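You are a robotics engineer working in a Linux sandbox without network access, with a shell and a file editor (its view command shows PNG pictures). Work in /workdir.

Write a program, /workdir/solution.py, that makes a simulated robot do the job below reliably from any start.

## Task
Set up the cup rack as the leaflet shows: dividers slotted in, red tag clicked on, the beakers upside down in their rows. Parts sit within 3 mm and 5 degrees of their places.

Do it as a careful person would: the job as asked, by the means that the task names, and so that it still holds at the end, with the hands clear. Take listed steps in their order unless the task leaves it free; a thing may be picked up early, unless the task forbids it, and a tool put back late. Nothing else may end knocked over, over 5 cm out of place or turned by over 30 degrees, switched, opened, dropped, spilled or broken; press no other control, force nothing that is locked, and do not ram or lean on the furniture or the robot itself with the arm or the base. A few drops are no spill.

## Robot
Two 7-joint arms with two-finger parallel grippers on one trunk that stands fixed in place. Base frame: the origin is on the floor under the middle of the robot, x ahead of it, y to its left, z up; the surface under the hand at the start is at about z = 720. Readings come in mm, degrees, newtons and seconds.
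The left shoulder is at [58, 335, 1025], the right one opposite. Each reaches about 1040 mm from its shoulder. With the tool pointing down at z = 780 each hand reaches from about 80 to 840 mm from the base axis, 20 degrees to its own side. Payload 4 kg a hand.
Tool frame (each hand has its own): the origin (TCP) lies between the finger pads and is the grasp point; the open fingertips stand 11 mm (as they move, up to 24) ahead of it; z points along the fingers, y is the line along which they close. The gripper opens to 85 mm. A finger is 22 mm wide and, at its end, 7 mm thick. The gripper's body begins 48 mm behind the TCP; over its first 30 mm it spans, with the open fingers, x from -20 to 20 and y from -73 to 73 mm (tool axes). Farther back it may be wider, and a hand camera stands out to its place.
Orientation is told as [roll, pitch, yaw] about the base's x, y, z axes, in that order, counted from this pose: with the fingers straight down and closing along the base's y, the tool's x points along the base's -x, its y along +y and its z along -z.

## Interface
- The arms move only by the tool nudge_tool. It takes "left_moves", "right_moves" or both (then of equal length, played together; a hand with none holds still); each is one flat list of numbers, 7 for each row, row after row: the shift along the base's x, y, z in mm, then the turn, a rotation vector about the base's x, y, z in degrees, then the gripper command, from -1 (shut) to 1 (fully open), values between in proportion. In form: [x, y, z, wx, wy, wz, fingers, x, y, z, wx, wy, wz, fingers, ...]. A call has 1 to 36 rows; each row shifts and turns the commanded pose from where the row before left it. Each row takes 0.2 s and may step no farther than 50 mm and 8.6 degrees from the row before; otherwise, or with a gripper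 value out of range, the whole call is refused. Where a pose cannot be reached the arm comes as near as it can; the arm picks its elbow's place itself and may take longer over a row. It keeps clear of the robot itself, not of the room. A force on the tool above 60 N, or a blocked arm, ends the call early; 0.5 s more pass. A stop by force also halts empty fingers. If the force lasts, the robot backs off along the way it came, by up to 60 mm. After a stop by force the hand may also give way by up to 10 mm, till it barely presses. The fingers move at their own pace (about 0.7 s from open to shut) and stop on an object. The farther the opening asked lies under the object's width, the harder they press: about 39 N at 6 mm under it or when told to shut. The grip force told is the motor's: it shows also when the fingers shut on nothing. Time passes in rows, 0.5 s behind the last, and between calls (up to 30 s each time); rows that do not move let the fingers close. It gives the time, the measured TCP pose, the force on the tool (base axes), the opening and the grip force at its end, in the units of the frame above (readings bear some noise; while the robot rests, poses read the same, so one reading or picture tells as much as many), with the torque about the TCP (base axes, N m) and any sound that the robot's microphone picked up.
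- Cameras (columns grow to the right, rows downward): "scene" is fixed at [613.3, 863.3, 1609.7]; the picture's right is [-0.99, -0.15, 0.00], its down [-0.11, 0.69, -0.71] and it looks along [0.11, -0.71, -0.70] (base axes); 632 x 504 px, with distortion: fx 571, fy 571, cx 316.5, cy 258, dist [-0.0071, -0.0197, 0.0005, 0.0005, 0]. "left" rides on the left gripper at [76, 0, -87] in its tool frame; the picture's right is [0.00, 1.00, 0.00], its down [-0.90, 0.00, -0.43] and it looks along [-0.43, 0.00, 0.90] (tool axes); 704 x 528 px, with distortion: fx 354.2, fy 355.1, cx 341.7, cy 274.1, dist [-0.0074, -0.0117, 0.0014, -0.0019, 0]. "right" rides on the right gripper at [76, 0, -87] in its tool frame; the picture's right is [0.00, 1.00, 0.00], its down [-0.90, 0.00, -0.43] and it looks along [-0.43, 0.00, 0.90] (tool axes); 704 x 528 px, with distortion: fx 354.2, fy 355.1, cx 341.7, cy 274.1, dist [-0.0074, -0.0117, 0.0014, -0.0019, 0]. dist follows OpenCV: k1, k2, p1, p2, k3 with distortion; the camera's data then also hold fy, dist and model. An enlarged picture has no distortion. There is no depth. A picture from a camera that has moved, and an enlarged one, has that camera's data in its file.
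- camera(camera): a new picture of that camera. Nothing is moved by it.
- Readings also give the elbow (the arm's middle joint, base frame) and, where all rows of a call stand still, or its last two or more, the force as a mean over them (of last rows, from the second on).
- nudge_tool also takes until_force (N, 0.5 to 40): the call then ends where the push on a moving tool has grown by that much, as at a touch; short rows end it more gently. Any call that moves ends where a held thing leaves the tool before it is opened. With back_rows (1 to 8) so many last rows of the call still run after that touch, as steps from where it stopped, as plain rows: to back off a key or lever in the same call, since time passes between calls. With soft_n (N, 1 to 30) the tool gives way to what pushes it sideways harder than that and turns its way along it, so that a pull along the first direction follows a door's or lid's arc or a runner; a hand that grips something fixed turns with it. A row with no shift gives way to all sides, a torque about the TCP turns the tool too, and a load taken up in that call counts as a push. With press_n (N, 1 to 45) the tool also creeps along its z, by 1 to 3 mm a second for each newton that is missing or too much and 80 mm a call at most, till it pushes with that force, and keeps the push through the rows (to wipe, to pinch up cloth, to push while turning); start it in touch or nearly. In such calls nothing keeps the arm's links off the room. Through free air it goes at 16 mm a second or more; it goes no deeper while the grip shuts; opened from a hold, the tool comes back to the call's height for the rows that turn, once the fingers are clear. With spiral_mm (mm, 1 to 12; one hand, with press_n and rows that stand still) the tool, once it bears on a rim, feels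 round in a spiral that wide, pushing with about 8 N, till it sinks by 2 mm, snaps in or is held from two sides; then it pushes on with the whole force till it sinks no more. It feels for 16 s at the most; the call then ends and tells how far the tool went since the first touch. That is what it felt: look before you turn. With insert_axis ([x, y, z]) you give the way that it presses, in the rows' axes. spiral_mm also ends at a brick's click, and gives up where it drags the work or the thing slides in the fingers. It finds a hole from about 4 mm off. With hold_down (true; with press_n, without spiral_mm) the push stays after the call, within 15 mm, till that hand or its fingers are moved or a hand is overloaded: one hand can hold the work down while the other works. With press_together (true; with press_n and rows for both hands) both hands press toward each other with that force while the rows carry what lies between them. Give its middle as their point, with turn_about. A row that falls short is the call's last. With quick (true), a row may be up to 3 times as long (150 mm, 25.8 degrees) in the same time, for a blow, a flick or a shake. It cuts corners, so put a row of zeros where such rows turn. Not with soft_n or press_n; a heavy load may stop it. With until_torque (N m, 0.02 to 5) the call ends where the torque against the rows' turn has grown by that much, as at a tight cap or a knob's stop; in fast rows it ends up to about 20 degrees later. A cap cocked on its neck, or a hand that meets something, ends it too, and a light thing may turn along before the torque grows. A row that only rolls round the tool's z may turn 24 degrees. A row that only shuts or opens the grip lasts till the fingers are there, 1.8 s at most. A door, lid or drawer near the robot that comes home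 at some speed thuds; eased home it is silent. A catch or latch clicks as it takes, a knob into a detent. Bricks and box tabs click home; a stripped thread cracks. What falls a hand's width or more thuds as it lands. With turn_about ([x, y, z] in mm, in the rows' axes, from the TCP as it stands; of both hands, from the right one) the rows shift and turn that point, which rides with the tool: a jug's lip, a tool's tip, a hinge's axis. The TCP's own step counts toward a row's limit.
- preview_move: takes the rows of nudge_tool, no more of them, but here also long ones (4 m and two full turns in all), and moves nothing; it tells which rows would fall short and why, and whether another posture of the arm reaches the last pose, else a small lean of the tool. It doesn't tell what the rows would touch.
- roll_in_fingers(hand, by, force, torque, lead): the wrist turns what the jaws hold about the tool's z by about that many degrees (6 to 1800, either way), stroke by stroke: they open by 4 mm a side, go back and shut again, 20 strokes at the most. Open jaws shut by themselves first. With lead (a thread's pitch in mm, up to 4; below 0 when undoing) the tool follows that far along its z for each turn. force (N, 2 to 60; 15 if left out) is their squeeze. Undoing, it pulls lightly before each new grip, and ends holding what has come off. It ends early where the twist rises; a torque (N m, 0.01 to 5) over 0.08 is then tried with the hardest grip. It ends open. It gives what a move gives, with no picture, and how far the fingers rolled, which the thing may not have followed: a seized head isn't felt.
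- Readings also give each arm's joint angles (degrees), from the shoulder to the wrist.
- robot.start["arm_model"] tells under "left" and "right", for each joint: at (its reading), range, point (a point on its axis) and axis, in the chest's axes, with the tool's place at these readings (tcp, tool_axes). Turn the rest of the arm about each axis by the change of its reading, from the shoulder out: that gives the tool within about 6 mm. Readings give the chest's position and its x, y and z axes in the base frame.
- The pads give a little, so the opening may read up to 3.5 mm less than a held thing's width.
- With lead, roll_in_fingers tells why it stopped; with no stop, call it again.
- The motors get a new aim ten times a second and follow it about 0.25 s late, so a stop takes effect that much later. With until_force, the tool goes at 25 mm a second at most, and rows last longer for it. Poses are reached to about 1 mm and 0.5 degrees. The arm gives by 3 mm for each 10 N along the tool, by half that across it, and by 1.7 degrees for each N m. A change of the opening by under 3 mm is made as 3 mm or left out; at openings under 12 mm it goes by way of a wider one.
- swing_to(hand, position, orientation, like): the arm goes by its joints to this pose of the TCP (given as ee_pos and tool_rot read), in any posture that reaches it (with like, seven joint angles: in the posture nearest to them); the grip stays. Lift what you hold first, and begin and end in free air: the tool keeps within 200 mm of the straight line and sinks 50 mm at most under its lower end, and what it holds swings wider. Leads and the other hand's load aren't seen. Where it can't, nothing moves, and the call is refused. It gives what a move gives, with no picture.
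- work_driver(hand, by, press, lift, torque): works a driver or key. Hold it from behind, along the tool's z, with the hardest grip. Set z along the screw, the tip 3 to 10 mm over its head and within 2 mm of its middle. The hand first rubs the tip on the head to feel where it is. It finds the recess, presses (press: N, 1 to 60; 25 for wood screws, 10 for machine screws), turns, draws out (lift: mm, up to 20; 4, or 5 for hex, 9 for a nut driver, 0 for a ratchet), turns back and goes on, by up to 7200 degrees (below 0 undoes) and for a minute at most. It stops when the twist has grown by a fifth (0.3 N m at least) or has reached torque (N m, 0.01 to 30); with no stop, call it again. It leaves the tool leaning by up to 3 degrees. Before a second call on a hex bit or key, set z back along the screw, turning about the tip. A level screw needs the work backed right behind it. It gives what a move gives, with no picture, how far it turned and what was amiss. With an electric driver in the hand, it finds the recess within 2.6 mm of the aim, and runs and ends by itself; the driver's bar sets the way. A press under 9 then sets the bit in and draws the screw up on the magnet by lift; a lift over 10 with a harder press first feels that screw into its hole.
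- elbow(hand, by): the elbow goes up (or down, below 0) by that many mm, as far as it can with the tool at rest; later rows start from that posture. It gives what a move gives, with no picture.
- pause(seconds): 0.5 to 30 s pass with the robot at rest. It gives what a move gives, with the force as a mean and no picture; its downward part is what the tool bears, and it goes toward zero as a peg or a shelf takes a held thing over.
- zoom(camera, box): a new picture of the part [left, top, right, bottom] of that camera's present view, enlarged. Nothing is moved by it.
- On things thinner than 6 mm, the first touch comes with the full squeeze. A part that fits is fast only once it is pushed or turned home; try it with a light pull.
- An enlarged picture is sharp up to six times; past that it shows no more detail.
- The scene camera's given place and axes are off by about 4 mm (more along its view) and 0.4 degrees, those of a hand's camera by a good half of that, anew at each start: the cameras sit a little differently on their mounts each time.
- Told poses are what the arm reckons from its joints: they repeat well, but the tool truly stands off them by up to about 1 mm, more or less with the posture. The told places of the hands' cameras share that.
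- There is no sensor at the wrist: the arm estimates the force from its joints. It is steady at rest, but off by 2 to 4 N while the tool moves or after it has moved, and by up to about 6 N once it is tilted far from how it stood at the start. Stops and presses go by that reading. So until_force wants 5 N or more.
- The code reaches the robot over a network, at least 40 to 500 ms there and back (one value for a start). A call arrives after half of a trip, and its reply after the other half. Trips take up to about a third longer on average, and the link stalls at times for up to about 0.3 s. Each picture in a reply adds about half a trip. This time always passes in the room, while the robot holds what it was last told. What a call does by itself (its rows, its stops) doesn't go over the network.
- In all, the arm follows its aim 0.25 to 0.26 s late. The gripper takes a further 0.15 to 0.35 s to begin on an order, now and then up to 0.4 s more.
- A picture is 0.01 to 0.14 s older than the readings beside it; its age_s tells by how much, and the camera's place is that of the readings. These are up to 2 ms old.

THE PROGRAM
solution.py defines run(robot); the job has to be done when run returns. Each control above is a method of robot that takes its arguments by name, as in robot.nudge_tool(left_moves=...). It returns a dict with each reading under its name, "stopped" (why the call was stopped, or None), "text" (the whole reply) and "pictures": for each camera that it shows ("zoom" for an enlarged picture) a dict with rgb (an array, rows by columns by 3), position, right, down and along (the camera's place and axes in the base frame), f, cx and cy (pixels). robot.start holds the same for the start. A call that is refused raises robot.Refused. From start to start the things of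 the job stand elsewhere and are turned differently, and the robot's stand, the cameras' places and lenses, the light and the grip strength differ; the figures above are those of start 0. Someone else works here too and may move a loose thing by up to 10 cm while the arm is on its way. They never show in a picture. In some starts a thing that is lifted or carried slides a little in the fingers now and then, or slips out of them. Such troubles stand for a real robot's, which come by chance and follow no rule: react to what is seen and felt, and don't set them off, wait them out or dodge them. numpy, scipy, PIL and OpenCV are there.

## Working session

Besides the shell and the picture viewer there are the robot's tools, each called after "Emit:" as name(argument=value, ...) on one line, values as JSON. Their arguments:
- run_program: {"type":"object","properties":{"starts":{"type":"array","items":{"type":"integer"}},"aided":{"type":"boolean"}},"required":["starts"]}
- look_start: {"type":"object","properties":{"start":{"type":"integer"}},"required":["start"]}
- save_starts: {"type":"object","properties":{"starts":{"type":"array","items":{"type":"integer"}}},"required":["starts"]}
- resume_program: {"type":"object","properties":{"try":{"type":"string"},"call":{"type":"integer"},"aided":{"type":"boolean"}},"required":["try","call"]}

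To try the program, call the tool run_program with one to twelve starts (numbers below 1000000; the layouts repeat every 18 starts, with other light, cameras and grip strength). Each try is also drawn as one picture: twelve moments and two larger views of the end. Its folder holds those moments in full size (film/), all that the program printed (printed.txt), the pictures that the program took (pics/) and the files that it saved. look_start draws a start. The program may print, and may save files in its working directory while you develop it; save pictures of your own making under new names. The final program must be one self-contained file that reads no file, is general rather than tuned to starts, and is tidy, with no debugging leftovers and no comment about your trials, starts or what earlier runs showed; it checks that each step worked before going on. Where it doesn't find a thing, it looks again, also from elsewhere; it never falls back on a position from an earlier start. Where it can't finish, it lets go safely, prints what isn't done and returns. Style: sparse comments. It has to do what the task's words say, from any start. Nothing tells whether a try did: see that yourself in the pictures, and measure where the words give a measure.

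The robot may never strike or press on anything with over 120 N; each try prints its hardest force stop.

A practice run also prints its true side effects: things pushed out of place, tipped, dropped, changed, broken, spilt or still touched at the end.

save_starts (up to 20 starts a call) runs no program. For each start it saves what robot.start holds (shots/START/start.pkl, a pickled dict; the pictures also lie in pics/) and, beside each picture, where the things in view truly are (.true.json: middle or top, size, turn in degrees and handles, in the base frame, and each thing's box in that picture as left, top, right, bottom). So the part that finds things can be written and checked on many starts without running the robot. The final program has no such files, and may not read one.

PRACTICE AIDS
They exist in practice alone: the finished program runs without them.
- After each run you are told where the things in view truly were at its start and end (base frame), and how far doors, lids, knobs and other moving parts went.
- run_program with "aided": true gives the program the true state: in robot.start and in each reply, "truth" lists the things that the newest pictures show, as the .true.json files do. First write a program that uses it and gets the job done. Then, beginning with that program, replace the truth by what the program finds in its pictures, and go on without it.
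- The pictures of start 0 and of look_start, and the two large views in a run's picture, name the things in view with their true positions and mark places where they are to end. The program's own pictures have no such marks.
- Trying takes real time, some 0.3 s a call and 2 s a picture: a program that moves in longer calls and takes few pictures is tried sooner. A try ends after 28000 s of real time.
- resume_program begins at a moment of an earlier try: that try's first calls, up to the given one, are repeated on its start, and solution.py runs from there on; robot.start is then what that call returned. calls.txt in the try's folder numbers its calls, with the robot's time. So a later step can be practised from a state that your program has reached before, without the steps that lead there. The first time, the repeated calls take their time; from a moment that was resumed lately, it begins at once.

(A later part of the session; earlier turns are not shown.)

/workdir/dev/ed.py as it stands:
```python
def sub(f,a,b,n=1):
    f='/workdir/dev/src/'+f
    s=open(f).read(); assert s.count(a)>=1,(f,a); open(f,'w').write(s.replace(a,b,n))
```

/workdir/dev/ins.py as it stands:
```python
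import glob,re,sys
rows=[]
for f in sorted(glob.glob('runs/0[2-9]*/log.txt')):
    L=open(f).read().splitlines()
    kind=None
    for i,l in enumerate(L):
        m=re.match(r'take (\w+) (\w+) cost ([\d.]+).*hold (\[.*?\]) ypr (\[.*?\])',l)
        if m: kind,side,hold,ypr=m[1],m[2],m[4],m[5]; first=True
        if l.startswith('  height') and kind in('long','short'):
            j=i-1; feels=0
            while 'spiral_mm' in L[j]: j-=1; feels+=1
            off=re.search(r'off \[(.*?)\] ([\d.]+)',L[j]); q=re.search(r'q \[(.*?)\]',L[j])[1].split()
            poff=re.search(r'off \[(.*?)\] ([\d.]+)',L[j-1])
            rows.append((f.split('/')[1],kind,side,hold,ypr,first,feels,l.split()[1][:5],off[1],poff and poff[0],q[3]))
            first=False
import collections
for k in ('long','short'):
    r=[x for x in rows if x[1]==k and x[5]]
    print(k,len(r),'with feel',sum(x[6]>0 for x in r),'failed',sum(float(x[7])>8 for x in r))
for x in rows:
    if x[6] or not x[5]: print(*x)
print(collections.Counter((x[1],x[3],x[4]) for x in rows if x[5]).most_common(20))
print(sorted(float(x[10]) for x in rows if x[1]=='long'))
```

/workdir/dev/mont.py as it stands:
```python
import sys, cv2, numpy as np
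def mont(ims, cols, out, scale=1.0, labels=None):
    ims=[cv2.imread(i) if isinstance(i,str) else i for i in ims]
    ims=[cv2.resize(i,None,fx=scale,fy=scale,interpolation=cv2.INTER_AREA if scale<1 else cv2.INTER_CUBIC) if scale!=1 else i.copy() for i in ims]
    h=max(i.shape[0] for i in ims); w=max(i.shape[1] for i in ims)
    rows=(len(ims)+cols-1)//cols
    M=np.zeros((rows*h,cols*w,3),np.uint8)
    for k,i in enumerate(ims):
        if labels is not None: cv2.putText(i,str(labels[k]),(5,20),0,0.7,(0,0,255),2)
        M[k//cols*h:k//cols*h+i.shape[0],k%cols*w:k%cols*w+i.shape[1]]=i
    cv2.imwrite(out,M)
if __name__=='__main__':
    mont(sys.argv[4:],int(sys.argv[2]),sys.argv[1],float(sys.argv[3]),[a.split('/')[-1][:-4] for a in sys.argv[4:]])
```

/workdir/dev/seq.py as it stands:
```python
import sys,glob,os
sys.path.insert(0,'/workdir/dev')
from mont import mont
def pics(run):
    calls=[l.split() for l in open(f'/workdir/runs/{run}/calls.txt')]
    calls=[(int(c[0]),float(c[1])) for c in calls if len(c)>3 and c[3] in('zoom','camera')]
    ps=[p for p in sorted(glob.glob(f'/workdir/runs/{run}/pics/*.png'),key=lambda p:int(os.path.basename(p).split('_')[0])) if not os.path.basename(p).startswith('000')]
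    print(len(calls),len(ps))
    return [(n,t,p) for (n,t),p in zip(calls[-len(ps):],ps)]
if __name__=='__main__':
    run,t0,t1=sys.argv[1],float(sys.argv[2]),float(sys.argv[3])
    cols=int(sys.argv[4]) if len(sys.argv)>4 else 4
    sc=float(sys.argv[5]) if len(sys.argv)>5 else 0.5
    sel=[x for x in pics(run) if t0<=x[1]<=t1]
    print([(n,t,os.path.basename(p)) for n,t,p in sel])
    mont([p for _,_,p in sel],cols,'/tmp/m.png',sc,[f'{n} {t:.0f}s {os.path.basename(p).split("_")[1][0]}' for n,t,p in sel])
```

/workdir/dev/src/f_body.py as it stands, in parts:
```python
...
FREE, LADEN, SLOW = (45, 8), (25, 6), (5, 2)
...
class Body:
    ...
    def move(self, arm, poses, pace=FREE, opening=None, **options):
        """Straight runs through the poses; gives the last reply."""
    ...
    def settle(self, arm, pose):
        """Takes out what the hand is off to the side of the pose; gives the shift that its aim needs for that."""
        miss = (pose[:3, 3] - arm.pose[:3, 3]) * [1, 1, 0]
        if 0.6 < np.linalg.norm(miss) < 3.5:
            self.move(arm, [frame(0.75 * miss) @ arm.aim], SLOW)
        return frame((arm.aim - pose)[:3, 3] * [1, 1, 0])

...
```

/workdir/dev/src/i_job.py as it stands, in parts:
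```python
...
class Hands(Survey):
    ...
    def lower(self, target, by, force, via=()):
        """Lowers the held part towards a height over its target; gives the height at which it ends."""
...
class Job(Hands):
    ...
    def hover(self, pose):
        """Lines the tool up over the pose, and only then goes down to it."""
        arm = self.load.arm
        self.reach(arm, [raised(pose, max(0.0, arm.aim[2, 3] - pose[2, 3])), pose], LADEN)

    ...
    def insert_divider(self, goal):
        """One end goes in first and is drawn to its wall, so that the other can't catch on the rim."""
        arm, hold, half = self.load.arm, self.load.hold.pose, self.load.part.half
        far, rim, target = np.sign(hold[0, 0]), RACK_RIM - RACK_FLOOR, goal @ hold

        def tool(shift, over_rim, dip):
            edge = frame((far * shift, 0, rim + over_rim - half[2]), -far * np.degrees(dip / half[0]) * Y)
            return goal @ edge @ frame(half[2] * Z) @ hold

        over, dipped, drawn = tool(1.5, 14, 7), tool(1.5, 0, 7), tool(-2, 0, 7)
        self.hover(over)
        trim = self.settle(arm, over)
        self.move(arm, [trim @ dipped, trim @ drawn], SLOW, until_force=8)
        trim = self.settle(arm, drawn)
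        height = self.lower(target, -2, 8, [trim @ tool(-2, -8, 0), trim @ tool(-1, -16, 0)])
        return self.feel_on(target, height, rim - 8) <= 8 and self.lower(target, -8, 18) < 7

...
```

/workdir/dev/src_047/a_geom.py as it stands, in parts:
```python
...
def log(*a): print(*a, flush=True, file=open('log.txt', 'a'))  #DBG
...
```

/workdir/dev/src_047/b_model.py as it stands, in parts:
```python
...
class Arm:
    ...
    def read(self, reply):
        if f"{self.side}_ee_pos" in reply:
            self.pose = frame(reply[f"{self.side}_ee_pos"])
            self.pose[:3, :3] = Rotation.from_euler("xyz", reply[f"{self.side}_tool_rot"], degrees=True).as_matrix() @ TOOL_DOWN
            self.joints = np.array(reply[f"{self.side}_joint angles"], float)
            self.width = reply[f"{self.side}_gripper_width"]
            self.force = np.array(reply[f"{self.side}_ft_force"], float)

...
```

```bash
cd /workdir && grep -n "^take\|height\|seated" runs/049_start402/log.txt | cut -c1-150; awk '/^seated middle/,0' runs/049_start402/log.txt | head -0; grep -n -A48 "held \[0.06, -0.72" runs/049_start402/log.txt | cut -c1-215
```

```text
14:take long left cost 4.1 [727.13, 355.69, 746.43] ypr [0.09, -0.0, 0.0] -> [726.46, 355.89, 746.45] ypr [0.16, -0.0, 0.0] share 1.00 hold [-10.35, 0
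32:  height 0.46698137611963375
40:seated back long divider [0.11, 0.09, 0.62] ypr [0.06, 0.06, 0.46] share 0.75
44:take long left cost 5.5 [727.01, 317.84, 746.86] ypr [0.12, -0.0, 0.0] -> [726.58, 317.16, 746.87] ypr [0.24, -0.0, 0.0] share 1.00 hold [-6.34, 0.
63:  height 0.24045458697708
71:seated front long divider [-0.17, 0.71, 0.21] ypr [-0.06, 0.05, 0.31] share 0.75
75:take short left cost 4.4 [764.05, 197.45, 746.58] ypr [0.11, 0.0, -0.0] -> [764.05, 197.62, 746.6] ypr [0.26, 0.0, -0.0] share 1.00 hold [-6.34, 0.
94:  height 19.996728884709228
106:  height 17.68961746904199
118:  height 25.751858131407857
130:  height -2.0716932468398
138:seated right short divider [-0.08, -0.66, -0.64] ypr [0.03, -0.15, 0.11] share 0.80
142:take short left cost 2.2 [763.89, 237.26, 746.86] ypr [0.17, 0.0, -0.0] -> [763.51, 237.54, 746.88] ypr [0.3, 0.0, -0.0] share 1.00 hold [-6.34, 0
160:  height -0.5800101524991987
168:seated middle short divider [-0.0, -0.61, 0.31] ypr [-0.0, -0.53, 0.22] share 0.82
171:take short left cost 2.0 [763.63, 277.66, 746.99] ypr [0.15, 0.0, 0.0] -> [763.45, 276.62, 747.02] ypr [0.29, 0.0, -0.0] share 1.00 hold [-6.34, 0
189:  height 1.540391335397544
197:seated left short divider [-0.18, 0.08, 0.86] ypr [-0.22, -0.0, 0.2] share 0.86
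87:  held [0.06, -0.72, -5.71] ypr [-0.32, -0.45, 0.35] share 0.95 views 2
88-  notches 0.6 -0.2
89-  #67 137.5 move left 2 rows to [708.7 -75.8 833.2] off [-1.5  2.1  0.1] 0.27 w 2.9 F [-0.4 -0.6  0.7] q [ 42.  65.  20.  40.  -8.  62. -36.]   
90-  #68 138.4 move left 1 rows to [709.8 -77.3 833.2] off [-0.8  1.9  0.1] 0.30 w 2.9 F [-0.4 -1.4  0.6] q [ 42.  66.  20.  39.  -8.  63. -37.]   
91-  #69 140.0 move left 4 rows to [706.2 -77.4 819.2] off [-0.7  2.2  0.9] 0.14 w 2.9 F [ 2.2 -1.6  1.7] q [ 44.  66.  22.  42. -10.  60. -36.] {'until_force': 8}  
92-  #70 140.8 move left 1 rows to [706.  -77.9 819.2] off [-0.5  2.2  0.8] 0.25 w 2.9 F [ 3.5 -0.7  2.5] q [ 43.  66.  22.  41.  -9.  60. -36.]   
93-  #71 142.9 move left 11 rows to [710.3 -77.6 771.8] off [ 0.5  2.7 22. ] 0.42 w 3.1 F [2.7 0.  1.8] q [ 40.  71.  20.  33. -11.  65. -36.] {'until_force': 8} stopped in row 8 (left hand): the force on the tool c
94-  height 19.996728884709228
95-  #72 145.2 move left 5 rows to [710.8 -74.9 840.7] off [-1.5 -1.2  1.1] 0.32 w 2.9 F [-0.6 -1.   2.7] q [ 40.  69.  20.  29. -10.  72. -36.]   
96-  side view (array([ 582.6, -204.5, 1002.2]), np.float64(5.9)) now True 5.9
97-  rack [713.16, -6.79, 717.74] ypr [-86.99, 0.18, -0.14] share 0.91
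98-  rack [718.82, -4.96, 721.43] ypr [-87.0, -0.28, 0.1] share 0.86
99-  held [0.31, -0.12, 0.57] ypr [0.17, 5.42, 0.19] share 0.94 views 2
100-  notches 0.4 0.0
101-  #75 151.0 move left 4 rows to [705.3 -75.5 832. ] off [-2.  -1.1  0.7] 0.39 w 2.9 F [-0.8 -1.5  2.3] q [ 47.  62.  24.  50.  -7.  52. -38.]   
102-  #76 151.8 move left 1 rows to [706.7 -74.8 832. ] off [-1.2 -0.2  1. ] 0.49 w 2.9 F [-1.3 -2.4  2.1] q [ 46.  62.  24.  50.  -7.  52. -38.]   
103-  #77 153.2 move left 4 rows to [703.2 -74.9 818. ] off [-0.7 -0.7  1.5] 0.39 w 2.9 F [ 3.2 -0.6  3.3] q [ 47.  63.  23.  51.  -7.  50. -38.] {'until_force': 8}  
104-  #78 153.9 move left 1 rows to [702.6 -75.  818. ] off [-0.1 -0.7  1.4] 0.39 w 2.9 F [ 3.8 -0.7  3.8] q [ 47.  63.  23.  51.  -7.  50. -38.]   
105-  #79 156.4 move left 11 rows to [706.8 -74.7 770.8] off [-1.8 -1.2 19.7] 0.33 w 3.1 F [ 0.6 -1.   1.5] q [ 44.  67.  21.  46.  -8.  54. -37.] {'until_force': 8} stopped in row 10 (left hand): the force on the t
106-  height 17.68961746904199
107-  #80 158.2 move left 6 rows to [705.  -75.9 840.7] off [0.1 0.5 0.7] 0.50 w 2.9 F [-0.5 -1.8  0.1] q [ 44.  64.  21.  43.  -8.  59. -37.]   
108-  side view (array([ 545.8, -239.3, 1089.8]), np.float64(6.4)) now True 5.8
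109-  rack [710.94, -7.29, 717.64] ypr [-87.52, 0.27, -0.12] share 0.89
110-  rack [716.51, -5.45, 721.68] ypr [-87.49, -0.11, 0.12] share 0.85
111-  held [-0.63, -0.44, -0.44] ypr [-0.14, 3.36, -0.05] share 0.92 views 2
112-  notches 0.5 0.0
113-  #83 164.4 move left 3 rows to [701.4 -75.8 831.6] off [-0.1 -0.8  1.2] 0.50 w 2.9 F [ 0.2 -0.2  0.2] q [ 49.  61.  25.  56.  -5.  46. -41.]   
114-  #84 165.2 move left 1 rows to [701.5 -75.2 831.6] off [ 0.5 -0.5  0.9] 0.64 w 2.9 F [0.2 0.  0.2] q [ 49.  61.  25.  56.  -5.  46. -40.]   
115-  #85 166.6 move left 4 rows to [698.  -75.3 817.6] off [0.8 0.2 1.4] 0.64 w 2.9 F [ 0.8 -1.   1.3] q [ 49.  61.  25.  57.  -5.  44. -41.] {'until_force': 8}  
116-  #86 167.4 move left 1 rows to [697.3 -75.8 817.6] off [1.2 0.7 1.6] 0.64 w 2.9 F [ 1.9 -0.7  1.9] q [ 49.  61.  25.  57.  -5.  44. -41.]   
117-  #87 169.7 move left 11 rows to [701.5 -75.6 770.4] off [ 2.3 -0.1 27.8] 0.66 w 2.9 F [ 0.9 -1.9  3.2] q [ 46.  64.  22.  51.  -7.  49. -39.] {'until_force': 8} stopped in row 8 (left hand): the force on the to
118-  height 25.751858131407857
119-  #88 171.3 move left 5 rows to [703.8 -75.7 840.7] off [-2.9  0.4  0.3] 0.10 w 2.9 F [-1.5  0.4  0.8] q [ 46.  61.  22.  50.  -6.  53. -38.]   
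120-  side view (array([ 590.6, -277.9, 1089.5]), np.float64(8.3)) now True 5.8
121-  rack [710.72, -7.38, 717.79] ypr [-87.52, 0.19, -0.32] share 0.91
122-  rack [716.31, -5.35, 721.88] ypr [-87.47, 0.0, 0.02] share 0.86
123-  held [-0.14, 0.26, -0.41] ypr [0.03, 8.45, -0.04] share 0.94 views 2
124-  notches 0.0 0.0
125-  #91 177.2 move left 4 rows to [698.1 -76.1 830.2] off [-2.7  0.4 -0.1] 0.11 w 2.9 F [-1.5 -0.7  1.9] q [ 56.  59.  31.  67.  -1.  32. -47.]   
126-  #92 178.1 move left 1 rows to [700.1 -76.4 830.2] off [-2.3  0.4 -0.3] 0.45 w 2.9 F [-1.  -1.   1.2] q [ 56.  60.  31.  67.  -1.  32. -47.]   
127-  #93 179.5 move left 4 rows to [696.5 -76.6 816.2] off [-0.2  1.1  0.1] 0.81 w 2.9 F [ 3.9 -1.5  1.6] q [ 57.  61.  32.  68.  -1.  30. -48.] {'until_force': 8}  
128-  #94 180.2 move left 1 rows to [695.1 -77.1 816.2] off [0.8 1.6 0.4] 0.84 w 2.9 F [ 4.1 -0.4  1.8] q [ 57.  61.  32.  68.  -1.  30. -48.]   
129-  #95 183.0 move left 11 rows to [699.2 -76.9 769.3] off [-1.6  0.5 -0.1] 0.40 w 3.1 F [ 4.  -0.4  5.1] q [ 53.  65.  28.  64.  -3.  31. -46.] {'until_force': 8}  
130-  height -2.0716932468398
131-  #96 184.0 move left 2 rows to [699.2 -76.9 763.3] off [-1.7  0.5  5.4] 0.58 w 3.1 F [-0.4  2.1 12.4] q [ 53.  65.  28.  64.  -3.  31. -46.] {'until_force': 18}  
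132-  #97 184.8 move left 1 rows to [699.2 -76.9 767.2] off [-1.7  0.4  1.5] 0.51 w 3.1 F [2.3 0.7 7.6] q [ 53.  65.  28.  64.  -3.  31. -46.]   
133-  #98 186.3 move left 1 rows to [699.2 -76.9 767.2] off [-1.9  0.4  1.3] 0.58 w 20.0 F [ 1.1 -1.6  4. ] q [ 53.  65.  28.  64.  -3.  31. -46.]   
134-  #99 187.5 move left 3 rows to [699.1 -76.7 797.2] off [-2.1  0.1  0.2] 0.58 w 20.0 F [-0.7 -1.2  2.3] q [ 53.  62.  28.  64.  -3.  34. -45.]   
135-  #100 188.5 move left 2 rows to [699.1 -76.7 847.9] off [-2.4  0.3 -0.6] 0.50 w 20.0 F [ 0.6 -0.2  1.5] q [ 53.  58.  28.  62.  -2.  39. -44.]   
```

```bash
cd /workdir && cat > /tmp/e.py <<'E'
exec(open('dev/ed.py').read())
sub('i_job.py','''        over, dipped, drawn = tool(1.5, 14, 7), tool(1.5, 0, 7), tool(-2, 0, 7)
        self.hover(over)
        trim = self.settle(arm, over)
        self.move(arm, [trim @ dipped, trim @ drawn], SLOW, until_force=8)
        trim = self.settle(arm, drawn)
        height = self.lower(target, -2, 8, [trim @ tool(-2, -8, 0), trim @ tool(-1, -16, 0)])
''','''        over = tool(1.5, 14, 7)
        self.hover(over)
        trim = self.settle(arm, over)
        # Once level, it goes to and fro, so that neither end rubs on the way down.
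        steps = [(1.5, 0, 7), (-3, 0, 7), (-2, -8, 0), (0.7, -8, 0), (0.7, -9, 0), (-1, -10, 0)]
        height = self.lower(target, -2, 8, [trim @ tool(*step) for step in steps])
''')
E
python3 /tmp/e.py && python3 dev/build.py 'UNTIL="left short divider"'
```

```text
2547 lines
```

Emit:
run_program(starts=[402,408,404,7,113,412,413,414], aided=true)

```text
start 402: the program ran to its end; ended at 324 s after 162 calls; force stops 0; side effects: none; picture: runs/050_start402/film.png
truly, at the start (base frame, mm): 
truly, at the end (base frame, mm): 
middle short divider: the left hand did not arrive (stopped in row 3 (left hand): the held thing left the tool; the commanded pose is now the measured one)
not done: red tag, brown beaker 1, brown beaker 2, brown beaker 3, brown beaker 4, green beaker 1, green beaker 2, green beaker 3, green beaker 4, white beaker 1, white beaker 2, white beaker 3, white beaker 4

start 408: the program ran to its end; ended at 287 s after 122 calls; force stops 0; side effects: none; picture: runs/050_start408/film.png
truly, at the start (base frame, mm): 
truly, at the end (base frame, mm): 
not done: red tag, brown beaker 1, brown beaker 2, brown beaker 3, brown beaker 4, green beaker 1, green beaker 2, green beaker 3, green beaker 4, white beaker 1, white beaker 2, white beaker 3, white beaker 4

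start 404: the program ran to its end; ended at 253 s after 117 calls; force stops 0; side effects: none; picture: runs/050_start404/film.png
truly, at the start (base frame, mm): cup rack middle [717.0, -16.0, 747.0], turned -90.0 degrees; long divider middle [727.0, 356.0, 747.0], turned 180.0 degrees; long divider middle [727.0, 318.0, 747.0], turned 180.0 degrees; short divider middle [763.0, 278.0, 747.0], turned 180.0 degrees; short divider middle [763.0, 238.0, 747.0], turned 180.0 degrees; short divider middle [763.0, 198.0, 747.0], turned 180.0 degrees; espresso beaker middle [617.0, -306.0, 763.0], turned 0.0 degrees; espresso beaker middle [617.0, -232.0, 763.0], turned 0.0 degrees; espresso beaker middle [763.0, -380.0, 763.0], turned 0.0 degrees; espresso beaker middle [617.0, -380.0, 763.0], turned 0.0 degrees; espresso beaker middle [836.0, -306.0, 763.0], turned 0.0 degrees; espresso beaker middle [836.0, -232.0, 763.0], turned 0.0 degrees; espresso beaker middle [763.0, -306.0, 763.0], turned 0.0 degrees; espresso beaker middle [763.0, -232.0, 763.0], turned 0.0 degrees; espresso beaker middle [690.0, -306.0, 763.0], turned 0.0 degrees; espresso beaker middle [690.0, -232.0, 763.0], turned 0.0 degrees
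truly, at the end (base frame, mm): cup rack middle [716.0, -16.0, 747.0], turned -90.0 degrees; long divider middle [758.0, -16.0, 749.0], turned 90.0 degrees; long divider middle [689.0, -16.0, 749.0], turned 90.0 degrees; short divider middle [724.0, 52.0, 749.0], turned 180.0 degrees; short divider middle [724.0, -17.0, 749.0], turned 180.0 degrees; short divider middle [724.0, -85.0, 749.0], turned -180.0 degrees; espresso beaker middle [617.0, -306.0, 763.0], turned 0.0 degrees; espresso beaker middle [617.0, -232.0, 763.0], turned 0.0 degrees; espresso beaker middle [763.0, -380.0, 763.0], turned 0.0 degrees; espresso beaker middle [617.0, -380.0, 763.0], turned 0.0 degrees; espresso beaker middle [836.0, -306.0, 763.0], turned 0.0 degrees; espresso beaker middle [836.0, -232.0, 763.0], turned 0.0 degrees; espresso beaker middle [763.0, -306.0, 763.0], turned 0.0 degrees; espresso beaker middle [763.0, -232.0, 763.0], turned 0.0 degrees; espresso beaker middle [690.0, -306.0, 763.0], turned 0.0 degrees; espresso beaker middle [690.0, -232.0, 763.0], turned 0.0 degrees
not done: red tag, brown beaker 1, brown beaker 2, brown beaker 3, brown beaker 4, green beaker 1, green beaker 2, green beaker 3, green beaker 4, white beaker 1, white beaker 2, white beaker 3, white beaker 4

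start 7: the program ran to its end; ended at 255 s after 117 calls; force stops 0; side effects: none; picture: runs/050_start7/film.png
truly, at the start (base frame, mm): 
truly, at the end (base frame, mm): 
not done: red tag, brown beaker 1, brown beaker 2, brown beaker 3, brown beaker 4, green beaker 1, green beaker 2, green beaker 3, green beaker 4, white beaker 1, white beaker 2, white beaker 3, white beaker 4

start 113: the program ran to its end; ended at 236 s after 113 calls; force stops 0; side effects: none; picture: runs/050_start113/film.png
truly, at the start (base frame, mm): 
truly, at the end (base frame, mm): 
not done: red tag, brown beaker 1, brown beaker 2, brown beaker 3, brown beaker 4, green beaker 1, green beaker 2, green beaker 3, green beaker 4, white beaker 1, white beaker 2, white beaker 3, white beaker 4

start 412: the program ran to its end; ended at 223 s after 114 calls; force stops 0; side effects: none; picture: runs/050_start412/film.png
truly, at the start (base frame, mm): 
truly, at the end (base frame, mm): 
not done: red tag, brown beaker 1, brown beaker 2, brown beaker 3, brown beaker 4, green beaker 1, green beaker 2, green beaker 3, green beaker 4, white beaker 1, white beaker 2, white beaker 3, white beaker 4

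start 413: the program ran to its end; ended at 262 s after 120 calls; force stops 0; side effects: none; picture: runs/050_start413/film.png
truly, at the start (base frame, mm): cup rack middle [717.0, -116.0, 747.0], turned -90.0 degrees; long divider middle [744.0, 254.0, 747.0], turned 168.0 degrees; long divider middle [736.0, 217.0, 747.0], turned 168.0 degrees; short divider middle [763.0, 171.0, 747.0], turned 168.0 degrees; short divider middle [755.0, 131.0, 747.0], turned 168.0 degrees; short divider middle [746.0, 92.0, 747.0], turned 168.0 degrees; espresso beaker middle [617.0, -406.0, 763.0], turned 0.0 degrees; espresso beaker middle [617.0, -332.0, 763.0], turned 0.0 degrees; espresso beaker middle [763.0, -480.0, 763.0], turned 0.0 degrees; espresso beaker middle [617.0, -480.0, 763.0], turned 0.0 degrees; espresso beaker middle [836.0, -406.0, 763.0], turned 0.0 degrees; espresso beaker middle [836.0, -332.0, 763.0], turned 0.0 degrees; espresso beaker middle [763.0, -406.0, 763.0], turned 0.0 degrees; espresso beaker middle [763.0, -332.0, 763.0], turned 0.0 degrees; espresso beaker middle [690.0, -406.0, 763.0], turned 0.0 degrees; espresso beaker middle [690.0, -332.0, 763.0], turned 0.0 degrees
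truly, at the end (base frame, mm): cup rack middle [716.0, -116.0, 747.0], turned -90.0 degrees; long divider middle [691.0, -116.0, 749.0], turned 90.0 degrees; long divider middle [760.0, -116.0, 749.0], turned 90.0 degrees; short divider middle [725.0, -116.0, 749.0], turned 180.0 degrees; short divider middle [725.0, -47.0, 749.0], turned -180.0 degrees; short divider middle [725.0, -184.0, 749.0], turned 180.0 degrees; espresso beaker middle [617.0, -406.0, 763.0], turned 0.0 degrees; espresso beaker middle [617.0, -332.0, 763.0], turned 0.0 degrees; espresso beaker middle [617.0, -480.0, 763.0], turned 0.0 degrees; espresso beaker middle [836.0, -332.0, 763.0], turned 0.0 degrees; espresso beaker middle [763.0, -406.0, 763.0], turned 0.0 degrees; espresso beaker middle [763.0, -332.0, 763.0], turned 0.0 degrees; espresso beaker middle [690.0, -406.0, 763.0], turned 0.0 degrees; espresso beaker middle [690.0, -332.0, 763.0], turned 0.0 degrees; espresso beaker middle [690.0, -480.0, 763.0], turned 0.0 degrees; colour tag middle [555.0, -48.0, 726.0], turned 15.0 degrees
not done: red tag, brown beaker 1, brown beaker 2, brown beaker 3, brown beaker 4, green beaker 1, green beaker 2, green beaker 3, green beaker 4, white beaker 1, white beaker 2, white beaker 3, white beaker 4

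start 414: the program ran to its end; ended at 265 s after 115 calls; force stops 0; side effects: none; picture: runs/050_start414/film.png
truly, at the start (base frame, mm): 
truly, at the end (base frame, mm): 
not done: red tag, brown beaker 1, brown beaker 2, brown beaker 3, brown beaker 4, green beaker 1, green beaker 2, green beaker 3, green beaker 4, white beaker 1, white beaker 2, white beaker 3, white beaker 4
```

```bash
cd /workdir; python3 dev/ins.py | grep -E "^050|^long|^short"; python3 dev/rep.py 050_; grep -h "^  height" runs/050_*/log.txt | awk '{printf "%.1f ",$2}'
```

```text
long 169 with feel 7 failed 8
short 243 with feel 19 failed 15
050_start402 long left [-10.35, 0.0, 22.85] [0.0, -25.0, 180.0] False 0 1.526  1.1 -1.1  3.5 off [ 0.8 -0.3  1.9] 1.01 35.
050_start408 short left [-10.35, 0.0, 22.85] [0.0, -25.0, 180.0] False 0 -1.12 -1.  -0.1  0.9 off [-0.6 -0.1  0.8] 0.07 51.
== 050_start113   #113 236.4 m
      held [0.8, 0.46, -10.21] ypr [0.29, 0.12, 0.03] share 0.96 views 2
    bl0.9/z-0.1(0.74) fl0.2/z0.1(0.74) rs0.2/z-0.3 ms0.2/z1.3 ls0.1/z0.3
== 050_start402   #162 324.0 m
      held [-7.27, -0.93, 9.89] ypr [-0.14, 0.64, 0.12] share 0.57 views 2
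      held [10.01, 0.29, -10.05] ypr [0.01, -9.59, 0.45] share 0.99 views 2
      held [-0.39, -1.58, -3.69] ypr [-0.17, -0.26, -0.01] share 0.93 views 2
    slip after 2.7 s
      #112 243.6 move left 3 rows to [757.4 235.8 840.7] off [-1.2  0.1  1.5] 1.20 w 0.0 F [0.2 0.3 1.1]   stopped in row 3 (left hand): the held thing left the tool; the commanded pose is now the measure
    bl0.1/z0.7(0.73) fl0.4/z0.5(0.74) rs0.4/z-0.0 ms0.1/z0.4 ls0.6/z1.1
== 050_start404   #117 253.3 m
      held [0.15, -0.3, -4.47] ypr [0.03, -0.34, 0.31] share 0.95 views 2
    bl0.5/z0.1(0.75) fl0.6/z0.1(0.76) rs0.1/z-0.6 ms0.6/z-0.2 ls1.0/z1.4
== 050_start408   #122 286.9 m
      held [1.81, -0.53, -4.85] ypr [0.26, -0.14, 0.35] share 0.99 views 2
    bl0.2/z0.3(0.76) fl0.8/z0.1(0.75) rs0.2/z-1.0(0.7) ms0.1/z0.2 ls0.8/z0.5
== 050_start412   #114 222.8 m
      held [-0.86, 0.79, -3.62] ypr [0.14, 0.8, 0.12] share 0.98 views 2
    bl0.7/z0.3(0.75) fl0.2/z-0.3(0.68) rs0.1/z-0.3(0.76) ms0.2/z0.8 ls0.1/z1.0(0.73)
== 050_start413   #120 261.5 m
    bl0.5/z0.4(0.75) fl0.6/z0.6(0.75) rs0.8/z1.1(0.74) ms0.4/z0.9 ls1.1/z0.7(0.79)
== 050_start414   #115 264.9 m
    bl0.8/z0.3(0.71) fl0.2/z0.1(0.7) rs0.4/z0.2 ms0.2/z0.2 ls1.2/z0.9(0.77)
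== 050_start7   #117 254.6 m
    bl0.2/z0.3(0.74) fl0.5/z0.6(0.73) rs0.8/z0.6 ms0.8/z0.6 ls0.7/z0.5
0.3 6.2 0.7 0.8 -0.2 34.0 1.5 0.8 0.4 0.4 1.1 -0.3 -0.0 -2.6 -0.4 0.7 1.5 0.3 16.0 -1.1 0.8 0.3 0.0 0.1 0.0 1.7 1.3 0.6 0.3 -0.0 0.9 -0.7 0.0 0.2 0.6 1.2 -0.3 -0.1 0.4 -0.2 0.4 0.3 
```

```bash
cd /workdir && grep -B10 -A14 "^  height 34" runs/050_start402/log.txt | cut -c1-215; echo; grep -B8 -A14 "^  height 1[56]" runs/050_start408/log.txt | cut -c1-215; echo; grep -B8 -A12 "^  height 6" runs/050_start113/log.txt | cut -c1-215
```

```text
  #16 35.0 move left 18 rows to [747.    4.4 840.8] off [-1.1  0.2  0.2] 0.16 w 2.9 F [-0.2  0.1  0.8] q [ 12.  71. -17.  28.  -8.  73.  72.]   
  side view (array([579.8,   1.7, 887.5]), np.float64(4.5)) now False 12.7
  #17 39.6 move right 17 rows to [579.8   1.7 887.5] off [ 1.8 -0.4  1. ] 0.40 w 85.3 F [ 1.7 -0.8 -0.6] q [ 62.  39.  34. 118.   8. -21. -32.]   
  rack [712.97, -6.61, 718.49] ypr [-86.94, 0.02, -0.26] share 0.94
  rack [706.36, -5.03, 721.32] ypr [-86.69, 0.26, 0.24] share 0.85
  held [-7.27, -0.93, 9.89] ypr [-0.14, 0.64, 0.12] share 0.57 views 2
  notches 2.0 -0.5
  #20 47.2 move left 2 rows to [748.8  -2.3 820.3] off [-1.6 -0.6 -0.6] 0.33 w 2.9 F [-0.3 -1.4  0.8] q [ 11.  73. -19.  30.  -9.  70.  74.]   
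  #21 48.0 move left 1 rows to [749.9  -1.8 820.3] off [-0.7 -0.3 -0.4] 0.20 w 2.9 F [-0.2 -0.6  1. ] q [ 11.  73. -19.  29.  -9.  70.  74.]   
  #22 51.0 move left 17 rows to [749.8  -1.1 758.5] off [ 0.6 -0.2 36. ] 0.79 w 2.9 F [0.2 2.4 4.6] q [ 12.  75. -18.  28.  -8.  69.  74.] {'until_force': 8} stopped in row 12 (left hand): the force on the tool chan
  height 34.00845329706192
  #23 52.6 move left 5 rows to [750.4  -1.3 840.8] off [-1.4  0.1 -0.1] 0.63 w 2.9 F [-1.  -0.6  0.8] q [ 13.  73. -18.  25.  -8.  75.  71.]   
  side view (array([568.3,  13. , 858.5]), np.float64(3.7)) now True 2.9
  rack [713.21, -6.34, 718.54] ypr [-86.99, 0.05, -0.27] share 0.92
  rack [717.21, -4.41, 721.28] ypr [-86.72, 0.11, 0.12] share 0.87
  held [10.01, 0.29, -10.05] ypr [0.01, -9.59, 0.45] share 0.99 views 2
  notches 2.3 -0.5
  #26 64.7 move right 17 rows to [ 499.9 -412.3  980. ] off [2.5 0.4 1.2] 0.14 w 85.3 F [0.6 0.  0.4] q [-15.  16.  -5. 101.   2.  53.  -1.]   
hand over [555.29, -2.54, 1017.53] ypr [25.77, 55.28, -67.82] [-51.82, -0.0, -21.1] ypr [-0.0, 45.0, -0.0]
  #28 76.5 move left 39 rows to [ 547.3   19.6 1029.1] off [-1.1  0.4  1.1] 0.74 w 2.9 F [0.8 0.  2.8] q [ -5.  29. -14. 110. -86.  50. -12.]   
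  #29 80.3 move right 12 rows to [ 555.5 -133.2 1138.2] off [ 1.3 -1.   1. ] 0.51 w 85.3 F [ 1.4  1.9 -1.3] q [ -9.  36. -11.  60. -42.  97. -59.]   
  in the air [4.42, 0.47, -0.36] ypr [0.17, 0.47, -1.55] 0.9936102236421726
  notches 0.8 -0.8
  #32 84.9 move right 8 rows to [ 518.1  -81.  1078.2] off [ 0.7 -1.   1.6] 0.36 w 32.5 F [ 1.8  0.9 -1.1] q [-15.  20. -17. 110. -73.  56. -23.] {'until_force': 8}  
  #33 87.9 move right 12 rows to [ 532.5  -32.5 1052.6] off [ 0.9 -0.8  1.5] 0.40 w 32.5 F [ 0.6  0.8 -1.1] q [-10.  25. -19. 110. -78.  49. -20.] {'until_force': 8}  

  #61 149.5 move right 6 rows to [ 556.5 -248.3 1092.1] off [-0.9  0.8 -1.1] 0.25 w 85.1 F [-2.1 -3.  -0.9] q [-17.   5. -20. 104. -16.  38.  30.]   
  rack [725.62, -17.5, 718.82] ypr [-89.62, 0.09, 0.31] share 0.71
  rack [726.6, -15.9, 718.1] ypr [-90.12, -0.4, 0.28] share 0.74
  held [-0.86, -0.87, -1.94] ypr [0.33, -0.41, 0.42] share 0.94 views 2
  notches 0.0 -0.3
  #64 156.0 move left 2 rows to [713.6 -85.  832.2] off [-1.   0.9 -0.5] 0.24 w 2.8 F [-2.   0.6  0.1] q [ 50.  62.  28.  55. -10.  43. -35.]   
  #65 157.1 move left 1 rows to [714.4 -85.7 832.2] off [-0.4  1.5  0.1] 0.31 w 2.8 F [-2.9  0.7  0.1] q [ 50.  62.  28.  55. -10.  44. -35.]   
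  #66 161.3 move left 17 rows to [715.2 -85.7 771. ] off [ 0.5  1.2 18. ] 0.45 w 3.2 F [-1.9  0.9 -1.5] q [ 47.  67.  26.  49. -12.  47. -34.] {'until_force': 8} stopped in row 16 (left hand): the force on the tool 
  height 16.019284756814045
  #67 163.4 move left 6 rows to [715.7 -84.5 840.8] off [-0.7 -0.3  1.1] 0.15 w 2.8 F [-1.7  1.4 -2.5] q [ 47.  63.  26.  47. -11.  52. -34.]   
  side view (array([ 629. , -244.8, 1004.7]), np.float64(5.6)) now True 6.1
  #68 165.7 move right 4 rows to [ 629.  -244.8 1004.7] off [-0.4  0.8 -1. ] 0.21 w 85.1 F [-1.  -1.5 -2. ] q [-22.  24. -26.  98. -21.  33.  54.]   
  rack [725.2, -17.59, 718.84] ypr [-89.83, 0.11, 0.19] share 0.69
  rack [725.43, -15.83, 718.12] ypr [-90.26, -0.35, 0.26] share 0.68
  held [-0.13, 0.27, -0.64] ypr [-0.05, 0.09, -0.03] share 0.93 views 2
  notches 1.1 -0.3
  #71 172.5 move left 2 rows to [713.1 -85.2 832. ] off [-0.8 -0.3  0.8] 0.17 w 2.8 F [-2.1 -0.1  0. ] q [ 50.  62.  28.  55.  -9.  44. -36.]   
  #72 173.6 move left 1 rows to [713.7 -85.  832. ] off [-0.6 -0.1  0.8] 0.07 w 2.8 F [-2.3 -0.1 -0.3] q [ 50.  62.  28.  55.  -9.  44. -35.]   
  #73 177.9 move left 17 rows to [714.5 -84.9 770.8] off [-1.  -0.1  0.9] 0.44 w 3.2 F [-1.9  0.5  1.1] q [ 47.  68.  25.  51. -11.  44. -35.] {'until_force': 8}  
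  height -1.1205173070986802
  #74 179.3 move left 2 rows to [714.5 -84.9 764.8] off [-1.1 -0.2  6.9] 0.45 w 3.2 F [-6.4  2.8  8.4] q [ 47.  68.  25.  51. -11.  44. -35.] {'until_force': 18}  
  #75 180.6 move left 2 rows to [714.5 -84.9 770.2] off [-1.  -0.1  1.6] 0.26 w 3.2 F [-4.1  1.2  2.5] q [ 47.  68.  25.  51. -11.  44. -35.]   
  #76 182.5 move left 1 rows to [714.5 -84.9 770.2] off [-1.3 -0.1  1.4] 0.26 w 20.0 F [-1.5  0.1 -0.4] q [ 47.  68.  25.  51. -11.  44. -35.]   

  #38 89.9 move right 25 rows to [523.7 -21.6 888.2] off [-0.2  2.  -2.2] 0.14 w 85.1 F [0.6 1.3 0.4] q [  66.   42.   12.  102.   64.   48. -130.]   
  rack [725.91, -16.82, 718.82] ypr [-90.09, -0.09, 0.27] share 0.80
  rack [725.2, -12.37, 719.12] ypr [-89.78, 0.24, -0.0] share 0.87
  held [0.8, 0.46, -10.21] ypr [0.29, 0.12, 0.03] share 0.96 views 2
  notches 0.2 -1.2
  #41 95.6 move left 2 rows to [690.9  -8.4 839.4] off [ 0.5  1.3 -0.5] 0.17 w 2.8 F [0.  0.2 0.4] q [ 14.  64. -24.  43.   5.  67.  66.]   
  #42 96.5 move left 1 rows to [690.5  -9.3 839.4] off [ 0.   1.2 -0.6] 0.17 w 2.8 F [-0.2  0.2  0.5] q [ 14.  64. -24.  43.   5.  67.  66.]   
  #43 100.7 move left 17 rows to [690.6  -9.6 777.9] off [0.4 1.1 8.2] 0.30 w 2.8 F [-1.4 -1.5  0.5] q [ 15.  68. -22.  44.   7.  63.  65.] {'until_force': 8} stopped in row 17 (left hand): the force on the tool cha
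  height 6.232766683984096
  #44 102.3 move left 3 rows to [691.   -8.5 771.9] off [ 0.3  0.  14.2] 0.12 w 3.1 F [-1.8 -1.1  0.5] q [ 15.  68. -22.  44.   7.  64.  65.] {'until_force': 18} stopped in row 3 (left hand): the force on the tool c
  #45 103.6 move left 1 rows to [691.3  -8.5 786.1] off [-0.9  0.3 -0.6] 0.53 w 19.9 F [ 0.1  0.1 -0.6] q [ 15.  68. -22.  45.   7.  62.  65.]   
  #46 104.8 move left 3 rows to [691.2  -8.5 816.1] off [-1.2  0.3 -0.1] 0.53 w 19.9 F [-1.   2.2 -1.5] q [ 15.  66. -22.  44.   7.  66.  64.]   
  #47 106.5 move left 1 rows to [691.2  -8.5 847.5] off [-1.6  0.3 -1.1] 0.36 w 19.9 F [-1.2 -0.4  0.6] q [ 16.  64. -22.  41.   6.  70.  64.]   
  rack [725.85, -16.3, 718.9] ypr [-90.14, -0.05, 0.3] share 0.85
  rack [725.02, -12.05, 719.4] ypr [-89.78, 0.24, -0.02] share 0.86
seated front long divider [-0.14, 0.12, 0.08] ypr [-0.14, 0.2, -0.1] share 0.74
CHECKPOINT 49
  #50 117.2 move right 25 rows to [ 500.6 -412.9  980. ] off [-1.   0.2 -1.8] 0.46 w 85.1 F [ 1.1 -0.2  0.6] q [-18.  16.  -9. 102.   3.  52.  -2.]   
  #51 121.1 move left 12 rows to [746.6 213.1 847.3] off [-1.4  0.5 -0.4] 0.57 w 19.9 F [-1.3  0.2 -1.1] q [14. 52.  7. 63. -3. 50. -8.]   
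take short left cost 5.1 [752.93, 213.06, 746.83] ypr [-0.4, -0.0, -0.0] -> [752.9, 213.34, 747.02] ypr [-0.39, 0.0, -0.0] share 1.00 hold [-6.34, 0.0, 22.67] ypr [0.0, -15.0, 180.0] 3
  #53 122.4 move left 2 rows to [746.6 213.4 799.7] off [-0.6 -0.3 -0.4] 0.50 w 19.9 F [-0.3 -0.5  0.4] q [14. 56.  6. 65. -3. 45. -8.]   
```

```bash
cd /workdir && python3 dev/mont.py /tmp/m.png 2 1.2 runs/050_start402/fit_019.jpg runs/050_start402/fit_025.jpg
```

```text
(no output)
```

View /tmp/m.png

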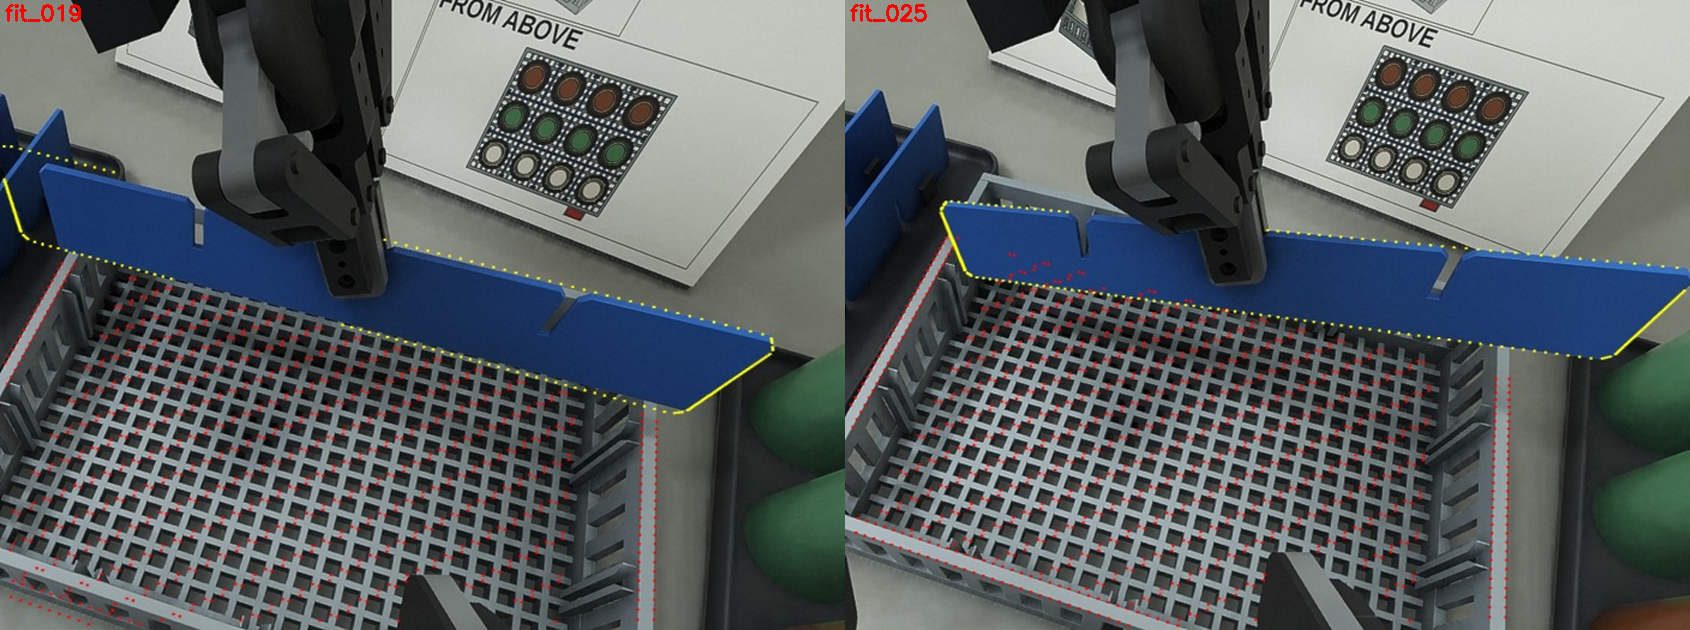

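```bash
cd /workdir && cat dev/t_alias.py; ls runs/050_start402/pics | head -20; grep -h -A1 "^  rack" runs/04[1-9]*/log.txt runs/050*/log.txt | head -0; python3 - <<'E'
import glob,re,numpy as np
out=[]
for f in sorted(glob.glob('/workdir/runs/0[345]*/log.txt')):
    L=open(f).read().splitlines()
    for i in range(len(L)-2):
        if L[i].startswith('  rack') and L[i+1].startswith('  rack') and (L[i+2].startswith('  held') or L[i+2].startswith('seated')):
            a,b=[np.array(eval(re.search(r'\[.*?\]',l).group(0))) for l in L[i:i+2]]
            out.append((f.split('/')[3],i,b-a,L[i+2][:90]))
print(len(out))
for o in out:
    sh=float(re.search(r'share ([\d.]+)',o[3]+' share 1')[1])
    if np.linalg.norm(o[2][:2])>7 or ('held' in o[3] and sh<0.8): print(o[0],o[1],o[2].round(1),o[3])
E
```

```text
exec(open('/workdir/dev/lib.py').read())
run='040_start300'
job=ckpt(run,'state_481'); job.world.rack=frame((727.46,-15.94,717.73),(0,0,-89.89))
from seq import pics
P={n:p for n,t,p in pics(run)}
pic=load(P[524]); v0=View(pic); arm=job.arms[0]
lens=frame(arm.lens.eye); lens[:3,:3]=arm.lens.axes; cam=frame(v0.eye); cam[:3,:3]=v0.axes; tool=cam@inverse(lens)
view=View(pic,tool[:3,:3]@arm.camera_error,jaw_solids(tool,45))
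rack=job.world.rack; screens=job.world.parts()
level = frame((*rack[:2, 3], TABLE), heading(rack[:3, 0]) * Z)
G=grid(range(-6,7,3),range(-6,7,3),[0])
poses, shares = zip(*(fit_rack(view, level @ frame(shift), screens) for shift in G))
cs=[]
for seat in job.world.seats[:5]:
    edges = outline(view, seat.kind, level @ seat.pose)
    edges = edges.only(view.shows(apply(level @ seat.pose, edges.points), screens, 0))
    print(seat.name,len(edges.points))
    cs.append(contrast(view, edges, [pose @ seat.pose for pose in poses]) if len(edges.points)>20 else np.zeros(len(poses)))
for g,p,s,c in zip(G,poses,shares,np.array(cs).T): print(g,p[:3,3].round(1),round(s,2),c.round(2))
print([a.camera_error for a in job.arms])
best=poses[12]
pts=[apply(best,e.points)[view.shows(apply(best,e.points+0.6*Z),rack_solids(best)[:-1]+screens,0)] for e in (RIM_EDGES,MESH_EDGES)]
cv2.imwrite('/tmp/a.png',draw(view,[(pts[0],(0,0,255)),(pts[1],(0,255,255))],s=1.5))
000_left.json
000_left.png
000_right.json
000_right.png
000_scene.json
000_scene.png
001_scene.json
001_scene.png
004_right.json
004_right.png
005_scene.json
005_scene.png
008_left.json
008_left.png
010_left.json
010_left.png
013_left.json
013_left.png
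023_left.json
023_left.png
520
032_start110 78 [2.7 0.1 0.3]   held [-1.01, -1.42, -13.73] ypr [-1.32, 0.4, 0.21] share 0.38 views 2
032_start111 132 [-2.9  0.4 -0.6]   held [0.06, 0.77, -0.27] ypr [0.07, -0.05, 0.6] share 0.78 views 2
041_start402 23 [-6.9  1.   2.9]   held [8.37, -0.47, 8.77] ypr [0.05, -0.12, 0.08] share 0.54 views 2
049_start402 179 [6.7 2.1 2.9]   held [-0.03, -1.16, -0.26] ypr [0.07, 0.35, 0.58] share 0.95 views 2
050_start402 23 [-6.6  1.6  2.8]   held [-7.27, -0.93, 9.89] ypr [-0.14, 0.64, 0.12] share 0.57 views 2
```

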